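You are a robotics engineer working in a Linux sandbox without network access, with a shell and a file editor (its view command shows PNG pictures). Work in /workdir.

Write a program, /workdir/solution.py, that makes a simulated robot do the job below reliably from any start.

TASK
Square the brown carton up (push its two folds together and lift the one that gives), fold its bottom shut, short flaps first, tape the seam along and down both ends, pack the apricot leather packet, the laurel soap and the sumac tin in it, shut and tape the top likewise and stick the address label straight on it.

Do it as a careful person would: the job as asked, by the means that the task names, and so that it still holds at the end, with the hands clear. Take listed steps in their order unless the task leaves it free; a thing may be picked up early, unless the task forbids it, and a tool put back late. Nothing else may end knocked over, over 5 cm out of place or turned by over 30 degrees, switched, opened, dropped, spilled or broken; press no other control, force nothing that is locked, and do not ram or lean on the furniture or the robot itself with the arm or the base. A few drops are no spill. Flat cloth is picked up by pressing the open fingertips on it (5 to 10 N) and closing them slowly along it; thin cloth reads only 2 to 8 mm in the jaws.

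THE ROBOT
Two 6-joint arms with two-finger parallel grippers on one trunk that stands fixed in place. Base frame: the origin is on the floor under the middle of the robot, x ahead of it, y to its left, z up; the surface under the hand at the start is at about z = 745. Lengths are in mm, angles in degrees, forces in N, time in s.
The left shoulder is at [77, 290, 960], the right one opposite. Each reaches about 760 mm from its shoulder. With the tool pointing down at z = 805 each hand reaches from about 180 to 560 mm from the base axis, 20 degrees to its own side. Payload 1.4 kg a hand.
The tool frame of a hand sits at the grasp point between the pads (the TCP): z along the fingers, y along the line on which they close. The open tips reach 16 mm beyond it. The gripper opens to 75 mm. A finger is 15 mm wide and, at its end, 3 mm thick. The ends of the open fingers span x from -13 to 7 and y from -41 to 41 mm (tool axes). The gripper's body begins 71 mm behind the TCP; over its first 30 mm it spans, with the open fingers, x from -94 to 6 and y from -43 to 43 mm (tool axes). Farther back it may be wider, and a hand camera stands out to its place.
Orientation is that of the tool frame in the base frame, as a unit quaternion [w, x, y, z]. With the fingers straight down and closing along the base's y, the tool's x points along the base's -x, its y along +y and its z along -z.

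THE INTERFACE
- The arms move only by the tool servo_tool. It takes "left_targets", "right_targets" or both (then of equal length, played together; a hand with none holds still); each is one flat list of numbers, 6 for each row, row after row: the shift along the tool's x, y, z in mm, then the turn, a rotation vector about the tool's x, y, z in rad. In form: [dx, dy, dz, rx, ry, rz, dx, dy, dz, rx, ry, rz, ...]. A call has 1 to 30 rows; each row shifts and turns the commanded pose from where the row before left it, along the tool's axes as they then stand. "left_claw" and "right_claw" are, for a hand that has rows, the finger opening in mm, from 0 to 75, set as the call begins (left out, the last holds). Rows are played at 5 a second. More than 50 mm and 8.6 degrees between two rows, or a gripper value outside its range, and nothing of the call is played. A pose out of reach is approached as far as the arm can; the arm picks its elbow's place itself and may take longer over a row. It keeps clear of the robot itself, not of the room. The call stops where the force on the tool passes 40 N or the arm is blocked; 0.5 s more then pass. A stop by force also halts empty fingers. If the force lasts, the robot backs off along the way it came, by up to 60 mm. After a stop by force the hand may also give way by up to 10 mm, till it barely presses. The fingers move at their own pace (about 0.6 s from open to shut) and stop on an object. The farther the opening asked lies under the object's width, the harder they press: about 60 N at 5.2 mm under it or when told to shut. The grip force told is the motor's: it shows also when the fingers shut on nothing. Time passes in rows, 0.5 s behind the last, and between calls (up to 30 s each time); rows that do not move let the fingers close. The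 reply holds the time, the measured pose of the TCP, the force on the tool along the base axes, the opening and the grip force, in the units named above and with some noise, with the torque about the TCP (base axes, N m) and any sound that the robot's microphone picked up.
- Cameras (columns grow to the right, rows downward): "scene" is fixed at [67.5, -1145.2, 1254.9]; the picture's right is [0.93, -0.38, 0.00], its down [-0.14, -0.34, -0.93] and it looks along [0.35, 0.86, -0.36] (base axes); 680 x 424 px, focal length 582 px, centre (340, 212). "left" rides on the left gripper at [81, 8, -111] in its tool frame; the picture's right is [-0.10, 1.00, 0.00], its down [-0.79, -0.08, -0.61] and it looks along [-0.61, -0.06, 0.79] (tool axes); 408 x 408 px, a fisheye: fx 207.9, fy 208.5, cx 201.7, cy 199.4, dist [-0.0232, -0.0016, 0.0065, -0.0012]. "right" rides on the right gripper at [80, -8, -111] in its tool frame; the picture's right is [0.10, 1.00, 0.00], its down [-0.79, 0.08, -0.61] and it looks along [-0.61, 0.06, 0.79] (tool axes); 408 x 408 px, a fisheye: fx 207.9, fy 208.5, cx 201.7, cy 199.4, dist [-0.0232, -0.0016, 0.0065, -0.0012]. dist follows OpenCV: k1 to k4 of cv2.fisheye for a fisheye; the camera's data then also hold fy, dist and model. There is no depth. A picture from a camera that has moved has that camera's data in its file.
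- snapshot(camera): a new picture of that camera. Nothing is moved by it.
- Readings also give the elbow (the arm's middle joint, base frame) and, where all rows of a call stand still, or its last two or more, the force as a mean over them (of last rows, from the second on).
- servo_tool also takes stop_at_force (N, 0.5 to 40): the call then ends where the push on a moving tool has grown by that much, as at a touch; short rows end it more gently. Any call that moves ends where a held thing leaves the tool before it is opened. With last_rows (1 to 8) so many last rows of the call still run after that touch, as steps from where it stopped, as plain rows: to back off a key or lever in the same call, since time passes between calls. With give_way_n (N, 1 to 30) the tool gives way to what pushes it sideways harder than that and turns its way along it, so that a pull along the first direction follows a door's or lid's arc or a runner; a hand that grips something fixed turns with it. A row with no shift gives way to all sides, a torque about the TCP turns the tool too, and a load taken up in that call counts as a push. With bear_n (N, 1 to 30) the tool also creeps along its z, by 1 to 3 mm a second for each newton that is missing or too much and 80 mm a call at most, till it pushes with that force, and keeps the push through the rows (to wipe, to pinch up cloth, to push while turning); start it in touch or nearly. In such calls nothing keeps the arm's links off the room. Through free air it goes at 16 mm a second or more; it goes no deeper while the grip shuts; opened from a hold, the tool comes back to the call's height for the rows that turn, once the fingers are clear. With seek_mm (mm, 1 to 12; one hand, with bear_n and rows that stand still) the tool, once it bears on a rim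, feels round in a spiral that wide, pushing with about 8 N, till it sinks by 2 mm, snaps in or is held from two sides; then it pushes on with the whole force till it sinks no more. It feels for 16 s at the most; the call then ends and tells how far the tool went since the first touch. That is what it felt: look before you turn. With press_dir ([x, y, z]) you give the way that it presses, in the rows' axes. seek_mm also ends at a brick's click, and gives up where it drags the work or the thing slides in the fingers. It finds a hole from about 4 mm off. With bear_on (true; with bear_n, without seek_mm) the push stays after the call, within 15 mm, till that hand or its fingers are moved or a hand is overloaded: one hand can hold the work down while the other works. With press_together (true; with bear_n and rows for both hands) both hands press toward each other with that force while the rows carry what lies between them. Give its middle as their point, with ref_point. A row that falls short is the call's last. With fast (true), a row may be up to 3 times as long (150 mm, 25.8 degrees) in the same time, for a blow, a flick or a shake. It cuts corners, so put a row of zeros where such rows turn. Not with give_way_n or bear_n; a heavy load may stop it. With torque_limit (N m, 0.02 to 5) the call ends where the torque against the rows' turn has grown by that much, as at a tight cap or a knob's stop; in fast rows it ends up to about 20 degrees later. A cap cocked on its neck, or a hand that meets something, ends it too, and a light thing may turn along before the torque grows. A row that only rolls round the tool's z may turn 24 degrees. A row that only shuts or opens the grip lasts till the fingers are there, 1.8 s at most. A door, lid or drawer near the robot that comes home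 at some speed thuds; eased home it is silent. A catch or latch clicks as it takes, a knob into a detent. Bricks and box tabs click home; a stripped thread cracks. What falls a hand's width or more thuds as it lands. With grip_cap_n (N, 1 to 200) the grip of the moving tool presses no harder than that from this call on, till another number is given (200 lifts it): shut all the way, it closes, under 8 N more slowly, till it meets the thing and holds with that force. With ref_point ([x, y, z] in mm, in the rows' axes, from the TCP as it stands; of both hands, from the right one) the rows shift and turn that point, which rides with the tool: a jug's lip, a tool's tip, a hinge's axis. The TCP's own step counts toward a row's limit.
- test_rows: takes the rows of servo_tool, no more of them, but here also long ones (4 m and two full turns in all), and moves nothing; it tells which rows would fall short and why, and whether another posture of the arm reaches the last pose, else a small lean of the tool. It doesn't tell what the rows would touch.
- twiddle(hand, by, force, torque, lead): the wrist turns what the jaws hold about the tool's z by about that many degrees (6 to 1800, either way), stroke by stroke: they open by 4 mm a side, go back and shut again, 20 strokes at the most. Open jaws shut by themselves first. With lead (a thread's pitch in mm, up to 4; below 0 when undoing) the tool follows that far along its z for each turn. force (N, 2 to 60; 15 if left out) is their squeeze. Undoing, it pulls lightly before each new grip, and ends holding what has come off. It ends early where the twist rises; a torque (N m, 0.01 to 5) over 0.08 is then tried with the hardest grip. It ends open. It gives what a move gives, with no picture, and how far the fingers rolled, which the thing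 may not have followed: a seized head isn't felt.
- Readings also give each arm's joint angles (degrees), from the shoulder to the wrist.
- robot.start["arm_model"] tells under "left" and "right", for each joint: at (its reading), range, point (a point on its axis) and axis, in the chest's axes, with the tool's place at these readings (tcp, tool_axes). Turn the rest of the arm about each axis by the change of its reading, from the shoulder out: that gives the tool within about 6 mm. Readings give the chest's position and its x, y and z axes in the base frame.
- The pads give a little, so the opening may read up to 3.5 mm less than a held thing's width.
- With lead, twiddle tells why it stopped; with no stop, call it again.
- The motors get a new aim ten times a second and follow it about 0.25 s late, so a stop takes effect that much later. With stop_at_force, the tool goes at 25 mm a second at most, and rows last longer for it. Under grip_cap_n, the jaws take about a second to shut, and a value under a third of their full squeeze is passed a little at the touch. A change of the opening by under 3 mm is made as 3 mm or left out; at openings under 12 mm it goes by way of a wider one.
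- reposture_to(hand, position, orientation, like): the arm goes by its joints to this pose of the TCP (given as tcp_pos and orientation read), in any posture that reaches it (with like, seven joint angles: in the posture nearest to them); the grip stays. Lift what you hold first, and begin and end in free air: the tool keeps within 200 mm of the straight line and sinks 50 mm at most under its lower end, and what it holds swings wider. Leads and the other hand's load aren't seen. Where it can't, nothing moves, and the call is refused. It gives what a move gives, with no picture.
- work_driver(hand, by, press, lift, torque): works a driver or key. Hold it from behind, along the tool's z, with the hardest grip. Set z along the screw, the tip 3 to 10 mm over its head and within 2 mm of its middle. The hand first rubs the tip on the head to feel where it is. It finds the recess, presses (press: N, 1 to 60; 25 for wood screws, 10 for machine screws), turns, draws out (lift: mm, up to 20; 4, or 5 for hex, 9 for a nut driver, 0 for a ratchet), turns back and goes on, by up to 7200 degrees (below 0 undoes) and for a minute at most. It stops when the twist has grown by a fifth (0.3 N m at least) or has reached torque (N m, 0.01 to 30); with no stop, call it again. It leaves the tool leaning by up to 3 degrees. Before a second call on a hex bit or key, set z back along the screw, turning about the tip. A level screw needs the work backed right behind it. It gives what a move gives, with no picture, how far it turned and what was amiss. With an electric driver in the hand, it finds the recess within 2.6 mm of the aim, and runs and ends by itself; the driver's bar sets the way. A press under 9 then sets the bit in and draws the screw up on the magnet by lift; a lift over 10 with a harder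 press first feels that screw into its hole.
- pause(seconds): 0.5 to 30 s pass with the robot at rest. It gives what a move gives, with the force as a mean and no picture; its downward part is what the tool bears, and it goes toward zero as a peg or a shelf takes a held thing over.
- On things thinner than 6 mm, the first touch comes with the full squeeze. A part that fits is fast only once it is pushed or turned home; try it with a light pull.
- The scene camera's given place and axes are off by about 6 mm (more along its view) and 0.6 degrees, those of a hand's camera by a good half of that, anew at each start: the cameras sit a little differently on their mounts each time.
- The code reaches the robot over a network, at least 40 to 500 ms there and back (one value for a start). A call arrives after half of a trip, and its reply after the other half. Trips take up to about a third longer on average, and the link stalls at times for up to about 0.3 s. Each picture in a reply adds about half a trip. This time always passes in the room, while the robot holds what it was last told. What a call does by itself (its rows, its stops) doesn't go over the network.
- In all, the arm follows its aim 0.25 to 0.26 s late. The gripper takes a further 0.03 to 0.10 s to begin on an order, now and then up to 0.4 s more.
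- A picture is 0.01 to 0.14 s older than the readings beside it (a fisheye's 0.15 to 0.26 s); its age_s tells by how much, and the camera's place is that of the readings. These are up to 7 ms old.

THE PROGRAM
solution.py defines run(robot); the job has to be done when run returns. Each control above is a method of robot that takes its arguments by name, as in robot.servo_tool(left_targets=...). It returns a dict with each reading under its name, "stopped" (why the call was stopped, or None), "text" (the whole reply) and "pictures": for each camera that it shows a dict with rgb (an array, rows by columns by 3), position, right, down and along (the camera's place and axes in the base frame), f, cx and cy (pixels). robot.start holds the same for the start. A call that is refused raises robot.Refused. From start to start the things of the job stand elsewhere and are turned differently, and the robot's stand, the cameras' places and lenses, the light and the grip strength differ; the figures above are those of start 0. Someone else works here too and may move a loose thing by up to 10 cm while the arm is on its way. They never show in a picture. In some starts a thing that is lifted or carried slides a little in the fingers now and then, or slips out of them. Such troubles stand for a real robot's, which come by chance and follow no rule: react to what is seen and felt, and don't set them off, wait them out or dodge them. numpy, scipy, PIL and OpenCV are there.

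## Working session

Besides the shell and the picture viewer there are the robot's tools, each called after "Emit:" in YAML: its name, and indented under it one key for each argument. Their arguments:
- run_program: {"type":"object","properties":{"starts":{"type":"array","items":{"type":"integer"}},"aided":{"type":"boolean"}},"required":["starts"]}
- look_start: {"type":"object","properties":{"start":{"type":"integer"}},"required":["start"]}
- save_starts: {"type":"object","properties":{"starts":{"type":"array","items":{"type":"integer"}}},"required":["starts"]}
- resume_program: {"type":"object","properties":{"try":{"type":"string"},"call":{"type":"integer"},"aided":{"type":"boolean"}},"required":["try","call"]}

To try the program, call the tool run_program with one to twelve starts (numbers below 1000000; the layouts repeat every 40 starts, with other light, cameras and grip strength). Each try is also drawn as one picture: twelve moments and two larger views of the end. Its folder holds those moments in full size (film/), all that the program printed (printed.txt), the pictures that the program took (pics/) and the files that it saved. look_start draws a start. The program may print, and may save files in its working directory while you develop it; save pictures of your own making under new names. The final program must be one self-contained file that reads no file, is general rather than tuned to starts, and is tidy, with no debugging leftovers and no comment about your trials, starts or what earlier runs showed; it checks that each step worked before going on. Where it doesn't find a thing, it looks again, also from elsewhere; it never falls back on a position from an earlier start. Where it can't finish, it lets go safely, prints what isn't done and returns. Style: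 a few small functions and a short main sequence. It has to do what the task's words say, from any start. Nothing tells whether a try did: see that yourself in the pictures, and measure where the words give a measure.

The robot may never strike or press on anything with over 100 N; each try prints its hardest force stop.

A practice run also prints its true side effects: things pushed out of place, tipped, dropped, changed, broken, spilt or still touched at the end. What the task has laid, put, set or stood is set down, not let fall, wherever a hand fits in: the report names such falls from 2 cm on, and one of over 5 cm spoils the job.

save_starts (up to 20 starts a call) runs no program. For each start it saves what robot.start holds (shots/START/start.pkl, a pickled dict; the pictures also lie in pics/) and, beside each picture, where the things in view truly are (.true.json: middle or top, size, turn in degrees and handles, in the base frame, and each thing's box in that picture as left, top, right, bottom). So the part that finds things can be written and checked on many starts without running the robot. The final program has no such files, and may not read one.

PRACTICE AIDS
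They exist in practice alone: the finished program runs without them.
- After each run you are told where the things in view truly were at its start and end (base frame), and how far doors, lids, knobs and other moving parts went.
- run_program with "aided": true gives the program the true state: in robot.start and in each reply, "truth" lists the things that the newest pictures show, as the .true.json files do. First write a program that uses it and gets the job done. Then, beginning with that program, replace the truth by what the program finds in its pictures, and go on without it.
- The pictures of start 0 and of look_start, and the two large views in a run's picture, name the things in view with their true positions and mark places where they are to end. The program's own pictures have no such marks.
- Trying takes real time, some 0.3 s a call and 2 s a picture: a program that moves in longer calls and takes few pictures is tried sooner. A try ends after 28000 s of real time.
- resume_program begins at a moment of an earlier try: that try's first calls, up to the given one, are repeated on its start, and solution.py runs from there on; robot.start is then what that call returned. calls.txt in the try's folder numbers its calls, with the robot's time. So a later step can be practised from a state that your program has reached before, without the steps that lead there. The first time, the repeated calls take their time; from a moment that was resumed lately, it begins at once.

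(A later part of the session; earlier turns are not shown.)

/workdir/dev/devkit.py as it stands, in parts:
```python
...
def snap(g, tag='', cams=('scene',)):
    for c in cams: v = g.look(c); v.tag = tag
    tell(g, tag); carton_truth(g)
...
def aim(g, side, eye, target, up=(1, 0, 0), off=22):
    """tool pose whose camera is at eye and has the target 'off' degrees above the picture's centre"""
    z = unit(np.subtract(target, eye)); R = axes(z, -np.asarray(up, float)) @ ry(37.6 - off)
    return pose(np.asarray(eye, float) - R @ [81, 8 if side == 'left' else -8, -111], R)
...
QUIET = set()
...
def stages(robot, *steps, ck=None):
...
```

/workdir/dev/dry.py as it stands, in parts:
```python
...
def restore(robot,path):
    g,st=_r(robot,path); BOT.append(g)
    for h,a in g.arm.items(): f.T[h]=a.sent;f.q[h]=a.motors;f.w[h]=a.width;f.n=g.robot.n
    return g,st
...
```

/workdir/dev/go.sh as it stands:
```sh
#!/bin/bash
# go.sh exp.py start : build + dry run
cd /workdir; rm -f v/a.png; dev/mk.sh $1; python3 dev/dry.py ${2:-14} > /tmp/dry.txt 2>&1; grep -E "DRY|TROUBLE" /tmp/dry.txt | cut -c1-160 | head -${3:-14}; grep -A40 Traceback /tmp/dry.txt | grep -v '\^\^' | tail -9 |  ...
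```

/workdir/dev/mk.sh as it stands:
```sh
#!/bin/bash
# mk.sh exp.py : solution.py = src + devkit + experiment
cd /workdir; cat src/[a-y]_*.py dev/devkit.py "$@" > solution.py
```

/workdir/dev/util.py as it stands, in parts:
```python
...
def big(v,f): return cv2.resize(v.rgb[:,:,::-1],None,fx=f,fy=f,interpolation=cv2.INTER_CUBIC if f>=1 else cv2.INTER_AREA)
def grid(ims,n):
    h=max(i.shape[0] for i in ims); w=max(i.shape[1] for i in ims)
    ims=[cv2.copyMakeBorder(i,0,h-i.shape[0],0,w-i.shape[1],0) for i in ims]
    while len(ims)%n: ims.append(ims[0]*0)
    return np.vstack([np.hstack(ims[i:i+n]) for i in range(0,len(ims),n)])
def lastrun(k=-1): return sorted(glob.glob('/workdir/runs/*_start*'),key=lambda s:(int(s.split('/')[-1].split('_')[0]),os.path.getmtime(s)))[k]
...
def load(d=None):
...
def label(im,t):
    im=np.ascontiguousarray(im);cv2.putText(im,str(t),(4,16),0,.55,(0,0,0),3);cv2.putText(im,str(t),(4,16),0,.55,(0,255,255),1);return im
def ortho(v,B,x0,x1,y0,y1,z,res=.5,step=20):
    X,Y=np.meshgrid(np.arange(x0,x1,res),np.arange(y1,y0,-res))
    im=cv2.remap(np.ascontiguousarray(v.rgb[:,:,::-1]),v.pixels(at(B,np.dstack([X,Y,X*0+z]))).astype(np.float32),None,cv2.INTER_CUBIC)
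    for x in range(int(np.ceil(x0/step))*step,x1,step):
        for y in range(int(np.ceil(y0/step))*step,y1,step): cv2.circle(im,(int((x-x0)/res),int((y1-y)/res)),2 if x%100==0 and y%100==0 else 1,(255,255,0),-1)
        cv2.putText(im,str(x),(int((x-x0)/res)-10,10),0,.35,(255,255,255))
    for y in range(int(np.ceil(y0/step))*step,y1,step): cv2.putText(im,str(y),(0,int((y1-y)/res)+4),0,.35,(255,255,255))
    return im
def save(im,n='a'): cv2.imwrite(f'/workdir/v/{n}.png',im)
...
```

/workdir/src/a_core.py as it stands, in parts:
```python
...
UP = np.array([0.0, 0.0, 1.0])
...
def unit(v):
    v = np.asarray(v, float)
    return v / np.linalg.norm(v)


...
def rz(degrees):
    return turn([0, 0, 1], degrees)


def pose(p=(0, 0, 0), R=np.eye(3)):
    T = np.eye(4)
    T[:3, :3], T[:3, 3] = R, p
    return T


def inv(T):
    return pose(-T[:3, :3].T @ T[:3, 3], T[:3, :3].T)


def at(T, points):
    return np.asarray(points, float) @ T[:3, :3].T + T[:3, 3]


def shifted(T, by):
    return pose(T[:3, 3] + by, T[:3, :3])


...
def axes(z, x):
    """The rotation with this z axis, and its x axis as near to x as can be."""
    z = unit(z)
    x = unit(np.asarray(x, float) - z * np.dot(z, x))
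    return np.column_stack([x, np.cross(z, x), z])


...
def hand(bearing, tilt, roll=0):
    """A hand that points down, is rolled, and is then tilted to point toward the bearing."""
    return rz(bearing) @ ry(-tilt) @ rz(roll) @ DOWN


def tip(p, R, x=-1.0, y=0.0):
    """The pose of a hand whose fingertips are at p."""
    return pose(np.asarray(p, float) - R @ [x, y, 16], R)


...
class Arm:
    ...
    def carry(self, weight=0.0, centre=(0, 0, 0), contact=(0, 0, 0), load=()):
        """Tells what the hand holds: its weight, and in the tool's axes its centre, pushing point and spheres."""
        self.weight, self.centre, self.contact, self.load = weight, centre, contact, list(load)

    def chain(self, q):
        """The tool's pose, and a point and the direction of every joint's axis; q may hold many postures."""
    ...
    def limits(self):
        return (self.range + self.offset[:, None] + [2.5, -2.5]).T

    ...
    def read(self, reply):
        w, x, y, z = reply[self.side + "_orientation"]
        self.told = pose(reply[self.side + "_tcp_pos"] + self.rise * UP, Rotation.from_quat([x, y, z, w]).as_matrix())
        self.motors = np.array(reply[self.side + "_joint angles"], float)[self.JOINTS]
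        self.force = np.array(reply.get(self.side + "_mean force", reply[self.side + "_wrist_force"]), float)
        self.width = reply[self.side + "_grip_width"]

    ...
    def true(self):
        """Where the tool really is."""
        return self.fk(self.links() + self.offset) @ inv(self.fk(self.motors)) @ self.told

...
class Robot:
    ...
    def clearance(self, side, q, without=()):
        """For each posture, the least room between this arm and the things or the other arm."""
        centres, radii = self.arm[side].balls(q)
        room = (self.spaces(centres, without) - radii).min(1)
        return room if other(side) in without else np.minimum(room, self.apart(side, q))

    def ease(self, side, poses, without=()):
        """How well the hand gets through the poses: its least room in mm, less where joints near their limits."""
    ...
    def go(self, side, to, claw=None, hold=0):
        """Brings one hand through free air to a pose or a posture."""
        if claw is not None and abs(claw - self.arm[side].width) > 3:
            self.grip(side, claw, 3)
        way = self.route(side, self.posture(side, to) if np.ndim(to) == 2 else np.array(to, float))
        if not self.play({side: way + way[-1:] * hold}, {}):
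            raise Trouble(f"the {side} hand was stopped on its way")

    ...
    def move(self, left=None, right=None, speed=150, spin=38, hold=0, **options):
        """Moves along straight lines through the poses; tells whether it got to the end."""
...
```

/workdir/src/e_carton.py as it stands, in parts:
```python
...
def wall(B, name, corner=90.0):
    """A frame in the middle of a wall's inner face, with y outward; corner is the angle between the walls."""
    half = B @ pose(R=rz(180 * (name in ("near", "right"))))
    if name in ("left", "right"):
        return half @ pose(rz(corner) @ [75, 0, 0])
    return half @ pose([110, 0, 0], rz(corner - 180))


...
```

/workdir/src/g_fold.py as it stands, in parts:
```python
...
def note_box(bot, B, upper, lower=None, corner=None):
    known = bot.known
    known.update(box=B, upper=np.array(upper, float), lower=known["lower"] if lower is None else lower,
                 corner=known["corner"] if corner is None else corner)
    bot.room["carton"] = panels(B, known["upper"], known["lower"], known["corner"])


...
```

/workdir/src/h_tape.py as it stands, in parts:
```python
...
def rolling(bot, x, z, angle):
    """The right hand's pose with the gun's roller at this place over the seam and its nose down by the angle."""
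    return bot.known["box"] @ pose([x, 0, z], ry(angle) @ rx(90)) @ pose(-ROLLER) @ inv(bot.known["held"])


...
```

Emit:
resume_program:
  try: "059_start14"
  call: 289
  aided: true

```text
start 14: the program ran to its end; ended at 651 s after 19 calls; force stops 0; side effects: parcel back bottom is still touched; parcel front bottom is still touched; parcel gun is still touched; picture: runs/060_start14/film.png
truly, at the start (base frame, mm): apricot leather packet middle [402.0, 390.0, 760.0], turned -170.0 degrees; brown carton inside top [446.0, -24.0, 823.0], turned -90.0 degrees; laurel soap middle [360.0, -362.0, 766.0], turned -90.0 degrees; sumac tin middle [460.0, -366.0, 763.0], turned -94.0 degrees; address label middle [427.0, 255.0, 825.0], turned -170.0 degrees; brown carton back bottom flap middle [402.0, -174.0, 756.0], turned to 0.0 degrees (shut 90.0, open 0.0); brown carton right bottom flap middle [406.0, -209.0, 749.0], turned to -0.0 degrees (shut 90.0, open 0.0); brown carton left bottom flap middle [406.0, 11.0, 753.0], turned to 0.0 degrees (shut 90.0, open 0.0); label feeder middle [433.0, 222.0, 787.0], turned -170.0 degrees; brown carton front bottom flap middle [402.0, -24.0, 747.0], turned to 0.0 degrees (shut 90.0, open 0.0); brown carton back wall middle [496.0, -173.0, 756.0], turned to 178.0 degrees (shut 90.0, open 0.0); brown carton right wall middle [496.0, -209.0, 749.0], turned to 2.0 degrees (shut 90.0, open 0.0); brown carton left wall middle [495.0, 12.0, 753.0], turned to 2.0 degrees (shut 90.0, open 0.0); label tray middle [420.0, 297.0, 751.0], turned -170.0 degrees; brown carton back top flap middle [590.0, -173.0, 756.0], turned to 0.0 degrees (shut 90.0, open 0.0); brown carton right top flap middle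 [586.0, -208.0, 749.0], turned to -0.0 degrees (shut 90.0, open 0.0)
truly, at the end (base frame, mm): brown carton middle [462.0, -133.0, 876.0], turned 15.0 degrees; apricot leather packet middle [402.0, 391.0, 760.0], turned -169.0 degrees; brown carton inside top [441.0, -59.0, 926.0], turned 15.0 degrees; laurel soap middle [360.0, -362.0, 766.0], turned -90.0 degrees; sumac tin middle [460.0, -366.0, 763.0], turned -94.0 degrees; address label middle [427.0, 255.0, 825.0], turned -169.0 degrees; brown carton left bottom flap middle [374.0, -79.0, 926.0], turned to 93.5 degrees (shut 90.0, open 0.0); brown carton back bottom flap middle [437.0, -20.0, 932.0], turned to 90.3 degrees (shut 90.0, open 0.0); brown carton front bottom flap middle [451.0, -96.0, 932.0], turned to 90.4 degrees (shut 90.0, open 0.0); red tape gun middle [450.0, -47.0, 1086.0], turned 19.0 degrees; brown carton left wall middle [336.0, -87.0, 876.0], turned to 87.5 degrees (shut 90.0, open 0.0); brown carton back wall middle [427.0, 17.0, 876.0], turned to 92.5 degrees (shut 90.0, open 0.0); brown carton left top flap middle [336.0, -87.0, 787.0], turned to -0.0 degrees (shut 90.0, open 0.0); brown carton back top flap middle [427.0, 17.0, 783.0], turned to 0.6 degrees (shut 90.0, open 0.0); brown carton front top flap middle [461.0, -132.0, 783.0], turned to 0.9 degrees (shut 90.0, open 0.0); label feeder middle [433.0, 223.0, 787.0], turned -169.0 degrees
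truly, parts that move: brown carton back bottom flap turns from 90 (shut) to 0 (open) degrees: 0 at the start, 0 to 90.3 on the way, 90.3 at the end; brown carton right bottom flap turns from 90 (shut) to 0 (open) degrees: -0 at the start, -0 to 90.8 on the way, 90.8 at the end; brown carton left bottom flap turns from 90 (shut) to 0 (open) degrees: 0 at the start, 0 to 93.5 on the way, 93.5 at the end; brown carton front bottom flap turns from 90 (shut) to 0 (open) degrees: 0 at the start, 0 to 90.4 on the way, 90.4 at the end; brown carton back wall turns from 90 (shut) to 0 (open) degrees: 178 at the start, 92.5 to 178 on the way, 92.5 at the end; brown carton right wall turns from 90 (shut) to 0 (open) degrees: 2 at the start, 2 to 87.5 on the way, 87.5 at the end; brown carton left wall turns from 90 (shut) to 0 (open) degrees: 2 at the start, 2 to 87.5 on the way, 87.5 at the end; brown carton back top flap turns from 90 (shut) to 0 (open) degrees: 0 at the start, -0.3 to 0.6 on the way, 0.6 at the end
292 (140, 4, 66) l [394. -79. 940.] e[ 2. -2.  4.] a1 P[  0.6  -0.6 -15. ] w75 r [568. -31. 876.] e[-2. -1. -5.] a1 P[ 0.2  0.1 -0. ] w22
      soap[ 360 -362  766]y-90t0 B93 Bb90 Bt-0 C[ 462 -133  876]y15t90 Fb90 L87 Lb94 Lt-0 R87 Rb90 acket[402 391 760]y-169t0 c tin[ 460 -366  763]y-94t0 e gun[ 565  -18 1024]y18t91 label[427 255 825]y-169t0
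      roller [137.4  -0.3  -1.1]
294 (125, 4, 66) l [394. -79. 940.] e[ 2. -2.  4.] a1 P[  0.6  -0.6 -15. ] w75 r [564. -34. 884.] e[ 9. -0.  3.] a1 P[-3.1 -0.5 -0.6] w22
     e gun[ 558  -22 1033]y16t90
      roller [133.3  -2.4   7.4]
296 (125, 30, 65) l [394. -79. 940.] e[ 2. -2.  4.] a1 P[  0.6  -0.6 -15. ] w75 r [557. -34. 915.] e[ 1. -0.  8.] a0 P[-1.8  0.8 -1.4] w22
     Bt1 e gun[ 549  -23 1062]y17t91
      roller [126.1  -0.6  38.4]
298 (125, 59, 64) l [394. -79. 940.] e[ 2. -2.  4.] a1 P[  0.6  -0.6 -15. ] w75 r [549. -29. 944.] e[-7.  5.  8.] a2 P[-1.   0.9 -1.9] w22
     B92 L88 R88 e gun[ 540  -22 1091]y20t92
      roller [119.8   6.4  67.1]
  call 299 heard: rip
300 (122, 67, 62) l [394. -79. 940.] e[ 2. -2.  4.] a1 P[  0.6  -0.6 -15. ] w75 r [529. -33. 948.] e[-24.   2.   4.] a4 P[-0.3  0.8 -3.3] w22
     e gun[ 523  -27 1095]y21t92
      roller [99.   7.8 71.2]
302 (112, 71, 58) l [394. -79. 940.] e[ 2. -2.  4.] a1 P[  0.6  -0.6 -15. ] w75 r [525. -34. 948.] e[-18.   3.  -0.] a3 P[-0.3  0.2 -5.2] w22
     Rb91 e gun[ 509  -31 1093]y20t92
      roller [95.5  7.5 70.7]
  call 303 heard: rip
305 (90, 71, 54) l [394. -79. 940.] e[ 2. -2.  4.] a1 P[  0.6  -0.6 -15. ] w75 r [511. -40. 948.] e[-11.   3.   1.] a2 P[-0.5  0.4 -7.5] w22
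     e gun[ 481  -38 1090]y19t92
      roller [79.7  5.7 71.6]
  call 306 heard: rip
308 (65, 71, 50) l [394. -79. 940.] e[ 2. -2.  4.] a1 P[  0.6  -0.6 -15. ] w75 r [489. -45. 948.] e[-9.  4. -0.] a2 P[-0.9  0.1 -9. ] w22
     e gun[ 450  -47 1086]y19t91
      roller [57.3  5.9 70.7]
checkpoint tape1 at call 308
308  l [394. -79. 940.] e[ 2. -2.  4.] a1 P[  0.6  -0.6 -15. ] w75 r [489. -45. 948.] e[-9.  4. -0.] a2 P[-0.9  0.1 -9. ] w22
```

```bash
cd /workdir/dev; python3 -c "
from util import *
V,a,log=load()
ims=[label(big(v,2.4)[200:690,560:1050],v.n) for v in (V[1],V[3],V[6],V[8])]
ims+=[label(big(v,1.2),v.n) for v in (V[7],V[9])]
save(grid(ims,3))
print([l[2]['text'] for l in log if l[0]==303][0][:1500])
"
```

```text
time: 645.5
left_tcp_pos: [390.2, -62.8, 939.3]
left_orientation: [0.513, 0.274, 0.799, -0.155]
left_wrist_force: [0.4, 0.6, 14.1]
left_torque: [-0.1, -0.13, 0.05]
left_grip_width: 74.9
left_grasp_force: 0.0
left_joint angles: [52.3, 13.8, 0.0, 122.0, -19.7, 104.9, 5.1]
left_elbow: [111.1, 233.9, 1216.0]
right_tcp_pos: [434.6, -46.9, 1134.7]
right_orientation: [-0.137, 0.438, 0.752, 0.473]
right_wrist_force: [-2.3, 1.2, 2.3]
right_torque: [-0.1, -0.47, -0.11]
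right_grip_width: 22.0
right_grasp_force: 51.4
right_joint angles: [14.1, 13.5, 0.0, 82.4, 46.1, 41.0, 92.4]
right_elbow: [138.8, -280.0, 1217.0]
right joints allow a turn about the tool's z of: [20.0, -220.0]
chest position: [-0.3, -0.1, 960.0]
chest axes: [[1.0, 0.0, 0.0003], [0.0, 1.0, 0.0], [-0.0003, 0.0, 1.0]]
heard: rip
```

View /workdir/v/a.png

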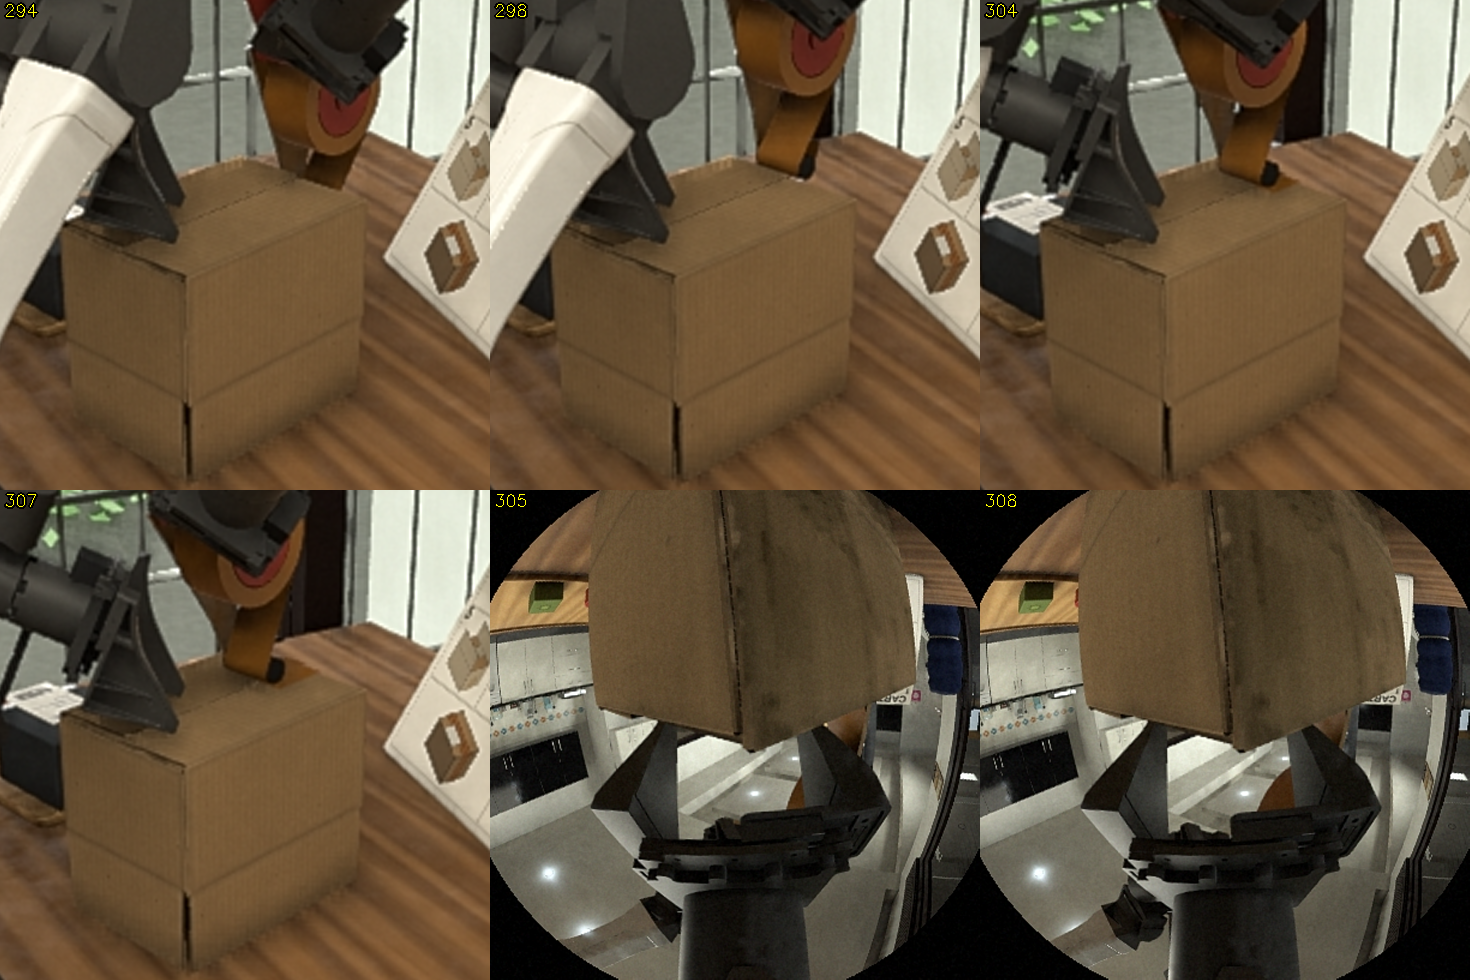

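```bash
cd /workdir
cat > dev/e31.py <<'EOF'
def st(g, x, z, a, fx, fz, **k):
    B = g.known['box']
    g.move(right=rolling(g, x, z, a), right_push=fx * B[:3, 0] + fz * UP + k.get('fy', 0) * B[:3, 1], speed=k.get('speed', 30), spin=15, hold=2)
    print('      roller', at(inv(B) @ g.arm['right'].true(), g.arm['right'].contact)); snap(g, (x, z, a), k.get('cams', ('scene',)))
def tape2(g):
    B = g.known['box']; L = g.arm['left']
    g.move(left=L.goal, left_push=0 * UP, hold=1); g.move(left=shifted(L.goal, 25 * UP), speed=40); g.move(left=shifted(L.goal, 25 * UP + 130 * B[:3, 1])); snap(g, 'off')
    QUIET.add('left')
    st(g, 0, 71, 45, -1, -8, fy=-.5); st(g, -100, 71, 45, -1, -8, fy=-.5, speed=50)
    on = lambda z: tip(at(B, [20, 0, z]), B[:3, :3] @ hand(-70, 62), x=4)
    g.move(left=[shifted(on(100), 100 * B[:3, 1]), on(90), on(61)], speed=80); g.move(left=on(60), left_push=-12 * UP, hold=2)
    st(g, -114, 71, 44, -.5, -4); st(g, -122, 67, 43, 1, -2.5); st(g, -125, 57, 42, 3, -1); st(g, -125, 30, 42, 4, -1); st(g, -125, 4, 42, 4, -1)
def cut(g):
    for a in (50, 58, 66, 74): st(g, -125, 4, a, 2, 0)
def run(robot): stages(robot, tape2, cut, ck='060_start14/ck_tape1')
EOF
dev/go.sh dev/e31.py 14
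```

```text
  File "solution", line 373, in move
  File "solution", line 420, in play
  File "solution", line 420, in <genexpr>
  File "solution", line 1260, in _spy_send
  File "solution", line 428, in send
  File "solution", line 1244, in call
  File "/workdir/dev/dry.py", line 48, in servo_tool
    assert np.linalg.norm(row[:3])<50 and np.linalg.norm(row[3:])<np.radians(8.6),row
AssertionError: [-138.5    1.7  -35.2    0.    -0.5   -0.1]
built
```

```bash
cd /workdir; sed -i 's/    for h,a in g.arm.items(): f.T\[h\]=a.sent;f.q\[h\]=a.motors;/    for h,a in g.arm.items(): a.sent=a.order(a.row());f.T[h]=a.sent;f.q[h]=a.motors;/' dev/dry.py; dev/go.sh dev/e31.py 14
```

```text
built
```

Emit:
resume_program:
  try: "060_start14"
  call: 308
  aided: true

```text
start 14: the program ran to its end; ended at 696 s after 28 calls; force stops 0; side effects: parcel back bottom is still touched; parcel front bottom is still touched; parcel gun is still touched; picture: runs/061_start14/film.png
truly, at the start (base frame, mm): apricot leather packet middle [402.0, 390.0, 760.0], turned -170.0 degrees; brown carton inside top [446.0, -24.0, 823.0], turned -90.0 degrees; laurel soap middle [360.0, -362.0, 766.0], turned -90.0 degrees; sumac tin middle [460.0, -366.0, 763.0], turned -94.0 degrees; address label middle [427.0, 255.0, 825.0], turned -170.0 degrees; brown carton back bottom flap middle [402.0, -174.0, 756.0], turned to 0.0 degrees (shut 90.0, open 0.0); brown carton right bottom flap middle [406.0, -209.0, 749.0], turned to -0.0 degrees (shut 90.0, open 0.0); brown carton left bottom flap middle [406.0, 11.0, 753.0], turned to 0.0 degrees (shut 90.0, open 0.0); label feeder middle [433.0, 222.0, 787.0], turned -170.0 degrees; brown carton front bottom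 flap middle [402.0, -24.0, 747.0], turned to 0.0 degrees (shut 90.0, open 0.0); brown carton back wall middle [496.0, -173.0, 756.0], turned to 178.0 degrees (shut 90.0, open 0.0); brown carton right wall middle [496.0, -209.0, 749.0], turned to 2.0 degrees (shut 90.0, open 0.0); brown carton left wall middle [495.0, 12.0, 753.0], turned to 2.0 degrees (shut 90.0, open 0.0); label tray middle [420.0, 297.0, 751.0], turned -170.0 degrees; brown carton back top flap middle [590.0, -173.0, 756.0], turned to 0.0 degrees (shut 90.0, open 0.0); brown carton right top flap middle [586.0, -208.0, 749.0], turned to -0.0 degrees (shut 90.0, open 0.0)
truly, at the end (base frame, mm): brown carton middle [461.0, -132.0, 876.0], turned 15.0 degrees; apricot leather packet middle [402.0, 391.0, 760.0], turned -169.0 degrees; brown carton inside top [441.0, -58.0, 926.0], turned 15.0 degrees; laurel soap middle [360.0, -362.0, 766.0], turned -90.0 degrees; sumac tin middle [460.0, -366.0, 763.0], turned -94.0 degrees; address label middle [427.0, 255.0, 825.0], turned -169.0 degrees; brown carton back bottom flap middle [437.0, -19.0, 932.0], turned to 90.4 degrees (shut 90.0, open 0.0); red tape gun middle [335.0, -65.0, 1093.0], turned 28.0 degrees; brown carton front bottom flap middle [451.0, -95.0, 932.0], turned to 90.4 degrees (shut 90.0, open 0.0); brown carton back wall middle [427.0, 18.0, 876.0], turned to 92.6 degrees (shut 90.0, open 0.0); brown carton left bottom flap middle [373.0, -78.0, 926.0], turned to 93.5 degrees (shut 90.0, open 0.0); brown carton left wall middle [336.0, -86.0, 876.0], turned to 87.4 degrees (shut 90.0, open 0.0); brown carton back top flap middle [427.0, 17.0, 783.0], turned to 1.4 degrees (shut 90.0, open 0.0); brown carton front top flap middle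 [461.0, -132.0, 783.0], turned to 0.1 degrees (shut 90.0, open 0.0); brown carton left top flap middle [336.0, -86.0, 787.0], turned to -0.0 degrees (shut 90.0, open 0.0); label feeder middle [433.0, 223.0, 787.0], turned -169.0 degrees
truly, parts that move: brown carton back bottom flap turns from 90 (shut) to 0 (open) degrees: 0 at the start, 0 to 90.4 on the way, 90.4 at the end; brown carton right bottom flap turns from 90 (shut) to 0 (open) degrees: -0 at the start, -0 to -0 on the way, -0 at the end; brown carton left bottom flap turns from 90 (shut) to 0 (open) degrees: 0 at the start, 0 to 93.5 on the way, 93.5 at the end; brown carton front bottom flap turns from 90 (shut) to 0 (open) degrees: 0 at the start, 0 to 90.4 on the way, 90.4 at the end; brown carton back wall turns from 90 (shut) to 0 (open) degrees: 178 at the start, 92.5 to 178 on the way, 92.6 at the end; brown carton right wall turns from 90 (shut) to 0 (open) degrees: 2 at the start, 2 to 2 on the way, 2 at the end; brown carton left wall turns from 90 (shut) to 0 (open) degrees: 2 at the start, 2 to 87.5 on the way, 87.4 at the end; brown carton back top flap turns from 90 (shut) to 0 (open) degrees: 0 at the start, 0 to 1.4 on the way, 1.4 at the end
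312 off l [357.  48. 987.] e[-1. -1.  1.] a1 P[ 2.5 -1.9 -2.4] w75 r [488. -45. 948.] e[-9.  4. -0.] a2 P[-1.  -0.2 -8.8] w22
      soap[ 360 -362  766]y-90t0 B92 Bb90 Bt1 C[ 462 -133  876]y15t90 Fb90 Ft1 L87 Lb94 Lt-0 acket[402 391 760]y-169t0 c tin[ 460 -366  763]y-94t0 e gun[ 450  -47 1086]y19t91 eeder[433 223 787]y-169t0 label[427 255 825]y-169t0
  call 313 heard: rip, rip
      roller [-1.   1.2 72.1]
314 (0, 71, 45) r [434. -65. 949.] e[-1.  1.  1.] a1 P[ 0.   0.2 -9.3] w22
     B93 e gun[ 381  -69 1080]y18t91
  call 315 heard: rip, rip
      roller [-98.6  -1.7  73.4]
316 (-100, 71, 45) r [340. -93. 950.] e[ 2. -1.  2.] a0 P[  0.7   1.5 -10.5] w22
     e gun[ 287  -97 1079]y17t90
  call 319 heard: rip
      roller [-110.7   -1.6   74.7]
320 (-114, 71, 44) r [328. -96. 952.] e[ 4. -1.  4.] a1 P[ 0.9  1.8 -6.4] w22
     e gun[ 271 -101 1077]y17t90
      roller [-117.1    0.8   74. ]
322 (-122, 67, 43) r [322. -95. 951.] e[5. 2. 7.] a2 P[ 0.7  0.1 -2.8] w22
     e gun[ 261 -104 1075]y17t90
      roller [-104.6   -7.5   74.7]
324 (-125, 57, 42) r [ 336. -100.  952.] e[22. -2. 18.] a5 P[ 2.2  1.7 -2.8] w22
     e gun[ 265 -107 1070]y15t89
      roller [-86.2  -7.9  74.3]
326 (-125, 30, 42) r [354. -95. 951.] e[40.  2. 44.] a10 P[ 2.4  1.7 -3.9] w22
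     e gun[ 272 -105 1061]y15t88
  call 327 heard: rip
      roller [-73.3  -7.4  73.1]
328 (-125, 4, 42) r [366. -92. 950.] e[52.  6. 69.] a15 P[ 5.   4.3 -7.2] w22
     e gun[ 276 -103 1054]y16t88
checkpoint tape2 at call 328
328  r [366. -92. 950.] e[52.  6. 69.] a15 P[ 5.   4.3 -7.2] w22
      roller [-63.5  -1.8  74.1]
330 (-125, 4, 50) r [374. -84. 951.] e[60. 14. 70.] a16 P[ 1.7  2.8 -6.8] w22
     e gun[ 299  -94 1066]y17t89
  call 331 heard: rip
      roller [-58.9   4.5  73.7]
332 (-125, 4, 58) r [377. -77. 950.] e[63. 21. 70.] a16 P[ 3.   4.4 -9.6] w22
     e gun[ 318  -86 1076]y19t90
      roller [-65.   23.6  74. ]
334 (-125, 4, 66) r [366. -60. 951.] e[52. 38. 70.] a17 P[ 1.8  1.9 -8.9] w22
     C[ 461 -132  876]y15t90 Ft0 e gun[ 327  -73 1085]y25t93
      roller [-77.5  36.   74.4]
336 (-125, 4, 74) r [351. -51. 951.] e[37. 47. 70.] a17 P[  2.2   2.4 -10.8] w22
     e gun[ 335  -65 1093]y28t94
checkpoint cut at call 336
336  r [351. -51. 951.] e[37. 47. 70.] a17 P[  2.2   2.4 -10.8] w22
```

```bash
cd /workdir
python3 - <<'EOF'
s=open('/workdir/dev/e31.py').read()
s=s.replace("st(g, -114, 71, 44, -.5, -4); st(g, -122, 67, 43, 1, -2.5); st(g, -125, 57, 42, 3, -1); st(g, -125, 30, 42, 4, -1); st(g, -125, 4, 42, 4, -1)",
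"st(g, -114, 71, 44, -1, -4); st(g, -128, 68, 43, -.5, -1.5); st(g, -132, 52, 42, 0, 0); st(g, -126, 48, 42, 3, 0); st(g, -125, 25, 42, 4, -1); st(g, -125, 4, 42, 4, -1)")
s=s.replace("    for a in (50, 58, 66, 74): st(g, -125, 4, a, 2, 0)","    for a in (50, 58, 66, 74, 82): st(g, -125 - max(a - 50, 0) * .6, 4, a, 2, 0)")
open('/workdir/dev/e31.py','w').write(s)
EOF
cat dev/e31.py; dev/go.sh dev/e31.py 14
```

```text
def st(g, x, z, a, fx, fz, **k):
    B = g.known['box']
    g.move(right=rolling(g, x, z, a), right_push=fx * B[:3, 0] + fz * UP + k.get('fy', 0) * B[:3, 1], speed=k.get('speed', 30), spin=15, hold=2)
    print('      roller', at(inv(B) @ g.arm['right'].true(), g.arm['right'].contact)); snap(g, (x, z, a), k.get('cams', ('scene',)))
def tape2(g):
    B = g.known['box']; L = g.arm['left']
    g.move(left=L.goal, left_push=0 * UP, hold=1); g.move(left=shifted(L.goal, 25 * UP), speed=40); g.move(left=shifted(L.goal, 25 * UP + 130 * B[:3, 1])); snap(g, 'off')
    QUIET.add('left')
    st(g, 0, 71, 45, -1, -8, fy=-.5); st(g, -100, 71, 45, -1, -8, fy=-.5, speed=50)
    on = lambda z: tip(at(B, [20, 0, z]), B[:3, :3] @ hand(-70, 62), x=4)
    g.move(left=[shifted(on(100), 100 * B[:3, 1]), on(90), on(61)], speed=80); g.move(left=on(60), left_push=-12 * UP, hold=2)
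    st(g, -114, 71, 44, -1, -4); st(g, -128, 68, 43, -.5, -1.5); st(g, -132, 52, 42, 0, 0); st(g, -126, 48, 42, 3, 0); st(g, -125, 25, 42, 4, -1); st(g, -125, 4, 42, 4, -1)
def cut(g):
    for a in (50, 58, 66, 74, 82): st(g, -125 - max(a - 50, 0) * .6, 4, a, 2, 0)
def run(robot): stages(robot, tape2, cut, ck='060_start14/ck_tape1')
built
```

Emit:
resume_program:
  try: "060_start14"
  call: 308
  aided: true

```text
start 14: the program ran to its end; ended at 700 s after 32 calls; force stops 0; side effects: parcel back bottom is still touched; parcel front bottom is still touched; parcel gun is still touched; picture: runs/062_start14/film.png
truly, at the start (base frame, mm): apricot leather packet middle [402.0, 390.0, 760.0], turned -170.0 degrees; brown carton inside top [446.0, -24.0, 823.0], turned -90.0 degrees; laurel soap middle [360.0, -362.0, 766.0], turned -90.0 degrees; sumac tin middle [460.0, -366.0, 763.0], turned -94.0 degrees; address label middle [427.0, 255.0, 825.0], turned -170.0 degrees; brown carton back bottom flap middle [402.0, -174.0, 756.0], turned to 0.0 degrees (shut 90.0, open 0.0); brown carton right bottom flap middle [406.0, -209.0, 749.0], turned to -0.0 degrees (shut 90.0, open 0.0); brown carton left bottom flap middle [406.0, 11.0, 753.0], turned to 0.0 degrees (shut 90.0, open 0.0); label feeder middle [433.0, 222.0, 787.0], turned -170.0 degrees; brown carton front bottom flap middle [402.0, -24.0, 747.0], turned to 0.0 degrees (shut 90.0, open 0.0); brown carton back wall middle [496.0, -173.0, 756.0], turned to 178.0 degrees (shut 90.0, open 0.0); brown carton right wall middle [496.0, -209.0, 749.0], turned to 2.0 degrees (shut 90.0, open 0.0); brown carton left wall middle [495.0, 12.0, 753.0], turned to 2.0 degrees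 (shut 90.0, open 0.0); label tray middle [420.0, 297.0, 751.0], turned -170.0 degrees; brown carton back top flap middle [590.0, -173.0, 756.0], turned to 0.0 degrees (shut 90.0, open 0.0); brown carton right top flap middle [586.0, -208.0, 749.0], turned to -0.0 degrees (shut 90.0, open 0.0)
truly, at the end (base frame, mm): brown carton middle [462.0, -132.0, 876.0], turned 15.0 degrees; apricot leather packet middle [402.0, 391.0, 760.0], turned -169.0 degrees; brown carton inside top [442.0, -58.0, 926.0], turned 15.0 degrees; laurel soap middle [360.0, -362.0, 766.0], turned -90.0 degrees; sumac tin middle [460.0, -366.0, 763.0], turned -94.0 degrees; address label middle [427.0, 255.0, 825.0], turned -169.0 degrees; brown carton back bottom flap middle [438.0, -19.0, 932.0], turned to 90.3 degrees (shut 90.0, open 0.0); brown carton front bottom flap middle [452.0, -95.0, 932.0], turned to 90.4 degrees (shut 90.0, open 0.0); red tape gun middle [323.0, -77.0, 1039.0], turned 39.0 degrees; brown carton back wall middle [428.0, 18.0, 876.0], turned to 92.5 degrees (shut 90.0, open 0.0); brown carton left bottom flap middle [374.0, -78.0, 926.0], turned to 93.5 degrees (shut 90.0, open 0.0); brown carton left wall middle [337.0, -86.0, 876.0], turned to 87.5 degrees (shut 90.0, open 0.0); brown carton back top flap middle [428.0, 17.0, 783.0], turned to 1.4 degrees (shut 90.0, open 0.0); brown carton front top flap middle [462.0, -132.0, 783.0], turned to 0.1 degrees (shut 90.0, open 0.0); brown carton left top flap middle [337.0, -86.0, 787.0], turned to -0.0 degrees (shut 90.0, open 0.0); label feeder middle [433.0, 223.0, 787.0], turned -169.0 degrees
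truly, parts that move: brown carton back bottom flap turns from 90 (shut) to 0 (open) degrees: 0 at the start, 0 to 90.3 on the way, 90.3 at the end; brown carton right bottom flap turns from 90 (shut) to 0 (open) degrees: -0 at the start, -0 to -0 on the way, -0 at the end; brown carton left bottom flap turns from 90 (shut) to 0 (open) degrees: 0 at the start, 0 to 93.5 on the way, 93.5 at the end; brown carton front bottom flap turns from 90 (shut) to 0 (open) degrees: 0 at the start, 0 to 90.4 on the way, 90.4 at the end; brown carton back wall turns from 90 (shut) to 0 (open) degrees: 178 at the start, 92.5 to 178 on the way, 92.5 at the end; brown carton right wall turns from 90 (shut) to 0 (open) degrees: 2 at the start, 2 to 2 on the way, 2 at the end; brown carton left wall turns from 90 (shut) to 0 (open) degrees: 2 at the start, 2 to 87.5 on the way, 87.5 at the end; brown carton back top flap turns from 90 (shut) to 0 (open) degrees: 0 at the start, 0 to 1.4 on the way, 1.4 at the end
 a2 P[-1.  -0.2 -8.8] w22
      soap[ 360 -362  766]y-90t0 B92 Bb90 Bt1 C[ 462 -133  876]y15t90 Fb90 Ft1 L87 Lb94 Lt-0 acket[402 391 760]y-169t0 c tin[ 460 -366  763]y-94t0 e gun[ 450  -47 1086]y19t91 eeder[433 223 787]y-169t0 label[427 255 825]y-169t0
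  call 313 heard: rip, rip
      roller [-2.9  2.1 71.6]
314 (0, 71, 45) r [432. -64. 948.] e[-3.  1.  1.] a1 P[-0.6 -0.8 -8.1] w22
     B93 e gun[ 380  -70 1080]y17t91
  call 315 heard: rip, rip
      roller [-98.6  -1.5  73.3]
316 (-100, 71, 45) r [340. -92. 950.] e[ 2. -1.  2.] a0 P[  0.5   1.1 -10.1] w22
     e gun[ 287  -97 1079]y17t90
  call 319 heard: rip
      roller [-113.5    0.2   74.6]
320 (-114, 71, 44) r [325. -95. 951.] e[0. 0. 4.] a1 P[-0.1  0.8 -5.3] w22
     e gun[ 269 -102 1078]y17t90
      roller [-149.2   -0.1   44.9]
322 (-128, 68, 43) r [ 291. -104.  922.] e[-20.  -6. -23.] a5 P[ 0.3 -0.2  0.4] w22
     e gun[ 246 -109 1053]y16t91
      roller [-134.8    1.2   50.3]
324 (-132, 52, 42) r [304. -99. 927.] e[-3.  0. -2.] a1 P[ 1.3  1.3 -1.5] w22
     e gun[ 247 -108 1052]y17t90
      roller [-128.4    0.3   43.6]
326 (-126, 48, 42) r [311. -98. 920.] e[-2. -0. -4.] a1 P[ 4.4  2.3 -1.8] w22
     e gun[ 254 -106 1046]y17t90
      roller [-128.7   -0.4   19.3]
328 (-125, 25, 42) r [311. -99. 896.] e[-3. -1. -6.] a1 P[ 4.8  1.9 -1.9] w22
     L88 e gun[ 254 -106 1022]y17t91
      roller [-128.7   -1.2   -2. ]
330 (-125, 4, 42) r [ 311. -100.  875.] e[-3. -2. -6.] a1 P[ 4.2  1.3 -1. ] w22
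     e gun[ 254 -106 1001]y17t90
checkpoint tape2 at call 330
330  r [ 311. -100.  875.] e[-3. -2. -6.] a1 P[ 4.2  1.3 -1. ] w22
  call 331 heard: snap
      roller [-129.9    2.5    0.5]
332 (-125.0, 4, 50) r [309. -97. 877.] e[-5.  1. -4.] a1 P[ 3.   1.4 -1.2] w22
     e gun[ 271  -99 1012]y18t91
      roller [-135.2    7.     6. ]
334 (-129.8, 4, 58) r [302. -94. 883.] e[-7.  5.  2.] a2 P[ 3.2  1.4 -2.2] w22
     e gun[ 283  -93 1023]y20t92
      roller [-141.1    9.4   10.7]
336 (-134.6, 4, 66) r [296. -93. 887.] e[-9.  7.  7.] a2 P[ 3.3  1.6 -3.2] w22
     B92 C[ 462 -132  876]y15t90 e gun[ 296  -88 1030]y22t92
      roller [-147.9   11.3   15.6]
338 (-139.4, 4, 74) r [289. -93. 892.] e[-11.   9.  12.] a3 P[ 3.3  2.4 -5.1] w22
     Ft0 e gun[ 310  -84 1035]y26t93
      roller [-151.6   15.5   21.8]
340 (-144.2, 4, 82) r [284. -90. 899.] e[-11.  13.  18.] a3 P[ 2.8  1.5 -4.7] w22
     e gun[ 323  -77 1039]y39t94
checkpoint cut at call 340
340  r [284. -90. 899.] e[-11.  13.  18.] a3 P[ 2.8  1.5 -4.7] w22
```

```bash
cd /workdir
cat > dev/e32.py <<'EOF'
def inspect(g):
    B = g.known['box']; L = g.arm['left']; R = g.arm['right']
    g.move(right=shifted(R.goal, -20 * B[:3, 0]), right_push=0 * UP, speed=40); g.move(right=shifted(rolling(g, -150, 30, 55), -150 * B[:3, 1]))
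    g.move(left=L.goal, left_push=0 * UP, hold=1); g.move(left=shifted(L.goal, 45 * UP), speed=40); L.carry()
    note_box(g, B, [90] * 4); snap(g, 'off')
    for eye, tg in (((-230, 40, 130), (-113, 0, 30)), ((-60, 40, 280), (0, 0, 59)), ((190, 130, 150), (113, 0, 30)), ((170, 170, 110), (113, 0, 30))):
        for up in ((0, 0, 1), (0, 0, -1), (1, 0, 0), (-1, 0, 0), (0, 1, 0), (0, -1, 0), (1, 1, 0), (-1, 1, 0), (1, -1, 0), (-1, -1, 0)):
            T = aim(g, 'left', at(B, eye), at(B, tg), up=up, off=22)
            if g.ease('left', [T]) > 10:
                g.go('left', T, hold=3); snap(g, eye, ('left',)); break
        else: print('DRY none', eye)
def run(robot): stages(robot, inspect, ck='062_start14/ck_cut')
EOF
dev/go.sh dev/e32.py 14
```

```text
TROUBLE the right hand cannot reach [ 254. -230. 1078.]
built
```

```bash
cd /workdir; sed -i 's/g.move(right=shifted(rolling(g, -150, 30, 55), -150 \* B\[:3, 1\]))/g.move(right=rolling(g, -160, 30, 55)); g.go("right", shifted(rolling(g, 0, 40, 50), -200 * B[:3, 1]))/' dev/e32.py; dev/go.sh dev/e32.py 14
```

```text
DRY none (-60, 40, 280)
DRY none (190, 130, 150)
DRY none (170, 170, 110)
built
```

```bash
cd /workdir; cat >> dev/devkit.py <<'EOF'
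def best_view(g, side, p, normal, n=6000):
    """a posture whose camera sees the point p on a surface with this normal"""
    arm = g.arm[side]; lo, hi = arm.limits(); rng = np.random.default_rng(0); sgn = 1 if side == 'left' else -1
    def score(q):
        F = arm.chain(q)[0]; eye = F[:, :3, :3] @ [81, 8 * sgn, -111] + F[:, :3, 3]; d = p - eye; dist = np.linalg.norm(d, axis=1); d /= dist[:, None]
        loc = np.einsum('nij,ni->nj', F[:, :3, :3], d); off = np.degrees(np.arccos(loc @ unit([-.2, 0, .98])))
        return np.minimum(-(d @ normal), .8) / np.maximum(dist, 150) * 200 - np.maximum(off - 18, 0) * .02 - np.maximum(30 - g.clearance(side, q), 0) * .05
    q = rng.uniform(np.maximum(lo + 6, [-60, -50, 25, -80, 0, -115]), np.minimum(hi - 6, [80, 80, 160, 85, 180, 115]), (n, 6)); s = score(q)
    for sc in (10, 6, 3, 2):
        q = np.clip(np.repeat(q[np.argsort(-s)[:10]], 100, 0) + rng.normal(0, sc, (1000, 6)), np.maximum(lo + 6, [-90, -90, 25, -90, -90, -115]), hi - 6); s = score(q)
    print('view score', s.max().round(2), q[s.argmax()].round()); return q[s.argmax()]
EOF
python3 - <<'EOF'
s=open('/workdir/dev/e32.py').read()
i=s.index("    for eye, tg"); j=s.index("def run")
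s=s[:i]+"""    for p, n in (((-113, 0, 30), (-1, 0, 0)), ((0, 0, 59), (0, 0, 1)), ((113, 0, 30), (1, 0, 0))):
        g.go('left', best_view(g, 'left', at(B, p), B[:3, :3] @ n), hold=3); snap(g, p, ('left',))
"""+s[j:]
open('/workdir/dev/e32.py','w').write(s)
EOF
dev/go.sh dev/e32.py 14; grep "view score" /tmp/dry.txt
```

```text
built
view score 1.07 [ 68.  26.  84.  30. 138.  52.]
view score 1.07 [ 48.  35.  59.  65.  65. -90.]
view score 0.94 [ 24.  62.  39.  31.  13. -50.]
```

Emit:
resume_program:
  try: "062_start14"
  call: 340
  aided: true

```text
start 14: the program ran to its end; ended at 743 s after 13 calls; force stops 0; side effects: parcel gun is still touched; picture: runs/063_start14/film.png
truly, at the start (base frame, mm): apricot leather packet middle [402.0, 390.0, 760.0], turned -170.0 degrees; brown carton inside top [446.0, -24.0, 823.0], turned -90.0 degrees; laurel soap middle [360.0, -362.0, 766.0], turned -90.0 degrees; sumac tin middle [460.0, -366.0, 763.0], turned -94.0 degrees; address label middle [427.0, 255.0, 825.0], turned -170.0 degrees; brown carton back bottom flap middle [402.0, -174.0, 756.0], turned to 0.0 degrees (shut 90.0, open 0.0); brown carton right bottom flap middle [406.0, -209.0, 749.0], turned to -0.0 degrees (shut 90.0, open 0.0); brown carton left bottom flap middle [406.0, 11.0, 753.0], turned to 0.0 degrees (shut 90.0, open 0.0); label feeder middle [433.0, 222.0, 787.0], turned -170.0 degrees; brown carton front bottom flap middle [402.0, -24.0, 747.0], turned to 0.0 degrees (shut 90.0, open 0.0); brown carton back wall middle [496.0, -173.0, 756.0], turned to 178.0 degrees (shut 90.0, open 0.0); brown carton right wall middle [496.0, -209.0, 749.0], turned to 2.0 degrees (shut 90.0, open 0.0); brown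 carton left wall middle [495.0, 12.0, 753.0], turned to 2.0 degrees (shut 90.0, open 0.0); label tray middle [420.0, 297.0, 751.0], turned -170.0 degrees; brown carton back top flap middle [590.0, -173.0, 756.0], turned to 0.0 degrees (shut 90.0, open 0.0); brown carton right top flap middle [586.0, -208.0, 749.0], turned to -0.0 degrees (shut 90.0, open 0.0)
truly, at the end (base frame, mm): brown carton middle [462.0, -132.0, 876.0], turned 15.0 degrees; apricot leather packet middle [402.0, 391.0, 760.0], turned -169.0 degrees; brown carton inside top [442.0, -58.0, 926.0], turned 15.0 degrees; laurel soap middle [360.0, -362.0, 766.0], turned -90.0 degrees; sumac tin middle [460.0, -366.0, 763.0], turned -94.0 degrees; address label middle [427.0, 255.0, 825.0], turned -169.0 degrees; brown carton right bottom flap middle [515.0, -36.0, 928.0], turned to 90.8 degrees (shut 90.0, open 0.0); red tape gun middle [452.0, -256.0, 1044.0], turned 20.0 degrees; brown carton front bottom flap middle [452.0, -95.0, 932.0], turned to 90.4 degrees (shut 90.0, open 0.0); brown carton right wall middle [553.0, -27.0, 876.0], turned to 87.5 degrees (shut 90.0, open 0.0); brown carton back bottom flap middle [438.0, -19.0, 932.0], turned to 90.3 degrees (shut 90.0, open 0.0); brown carton left bottom flap middle [374.0, -78.0, 926.0], turned to 93.5 degrees (shut 90.0, open 0.0); brown carton back wall middle [428.0, 18.0, 876.0], turned to 92.5 degrees (shut 90.0, open 0.0); brown carton right top flap middle [553.0, -27.0, 787.0], turned to 0.0 degrees (shut 90.0, open 0.0); brown carton front top flap middle [462.0, -132.0, 783.0], turned to 0.1 degrees (shut 90.0, open 0.0); brown carton left wall middle [337.0, -86.0, 876.0], turned to 87.5 degrees (shut 90.0, open 0.0)
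truly, parts that move: brown carton back bottom flap turns from 90 (shut) to 0 (open) degrees: 0 at the start, 0 to 90.3 on the way, 90.3 at the end; brown carton right bottom flap turns from 90 (shut) to 0 (open) degrees: -0 at the start, -0 to 90.8 on the way, 90.8 at the end; brown carton left bottom flap turns from 90 (shut) to 0 (open) degrees: 0 at the start, 0 to 93.5 on the way, 93.5 at the end; brown carton front bottom flap turns from 90 (shut) to 0 (open) degrees: 0 at the start, 0 to 90.4 on the way, 90.4 at the end; brown carton back wall turns from 90 (shut) to 0 (open) degrees: 178 at the start, 92.5 to 178 on the way, 92.5 at the end; brown carton right wall turns from 90 (shut) to 0 (open) degrees: 2 at the start, 2 to 87.5 on the way, 87.5 at the end; brown carton left wall turns from 90 (shut) to 0 (open) degrees: 2 at the start, 2 to 87.5 on the way, 87.5 at the end; brown carton back top flap turns from 90 (shut) to 0 (open) degrees: 0 at the start, 0 to 1.4 on the way, 1.3 at the end
347 off l [448. -52. 992.] e[ 1. -1. -1.] a1 P[-0.4  0.5  0.6] w75 r [ 482. -259.  908.] e[-4.  1. -9.] a2 P[-0.3 -1.   1.9] w22
      soap[ 360 -362  766]y-90t0 B92 Bb90 Bt1 C[ 462 -132  876]y15t90 Fb90 Ft0 L88 Lb94 Lt-0 acket[402 391 760]y-169t0 c tin[ 460 -366  763]y-94t0 e gun[ 452 -255 1044]y20t92 eeder[433 223 787]y-169t0 label[427 255 825]y-169t0
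view score 1.07 [ 68.  26.  84.  30. 138.  52.]
349 (-113, 0, 30) l [ 342. -124.  991.] e[ 1. -0. -0.] a0 P[ 0.2 -0.2 -0.2] w75 r [ 482. -259.  908.] e[-5.  0. -9.] a2 P[-0.3 -1.   1.9] w22
     e gun[ 452 -256 1044]y20t92
view score 1.07 [ 48.  35.  59.  65.  65. -90.]
351 (0, 0, 59) l [375. -98. 997.] e[ 0.  0. -1.] a1 P[ 0.4 -0.8 -0.9] w75 r [ 482. -259.  908.] e[-5.  0. -9.] a2 P[-0.2 -0.7  1.5] w22
view score 0.94 [ 24.  62.  39.  31.  13. -50.]
353 (113, 0, 30) l [540. -83. 980.] e[1. 1. 1.] a1 P[-0.2 -0.   0.5] w75 r [ 482. -259.  908.] e[-5.  0. -9.] a2 P[-0.2 -0.7  1.5] w22
     R88 Rb91 Rt0
checkpoint inspect at call 353
353  l [540. -83. 980.] e[1. 1. 1.] a1 P[-0.2 -0.   0.5] w75 r [ 482. -259.  908.] e[-5.  0. -9.] a2 P[-0.2 -0.7  1.5] w22
```

```bash
cd /workdir/dev; python3 -c "
from util import *
V,a,log=load()
B=pickle.load(open(lastrun()+'/ck_inspect.pkl','rb'))['known']['box']
ims=[label(big(v,1.1),v.n) for v in V[1:]]
ims+=[ortho(V[1],B@pose([-113.6,0,59],axes([-1,0,0],[0,-1,0])),-90,90,-110,20,0,.4,10),ortho(V[2],B@pose([0,0,59],rz(90)),-100,100,-130,130,0,.55,20),ortho(V[3],B@pose([113.6,0,59],axes([1,0,0],[0,1,0])),-90,90,-110,20,0,.4,10)]
save(grid(ims,3))
"
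```

```text
(no output)
```

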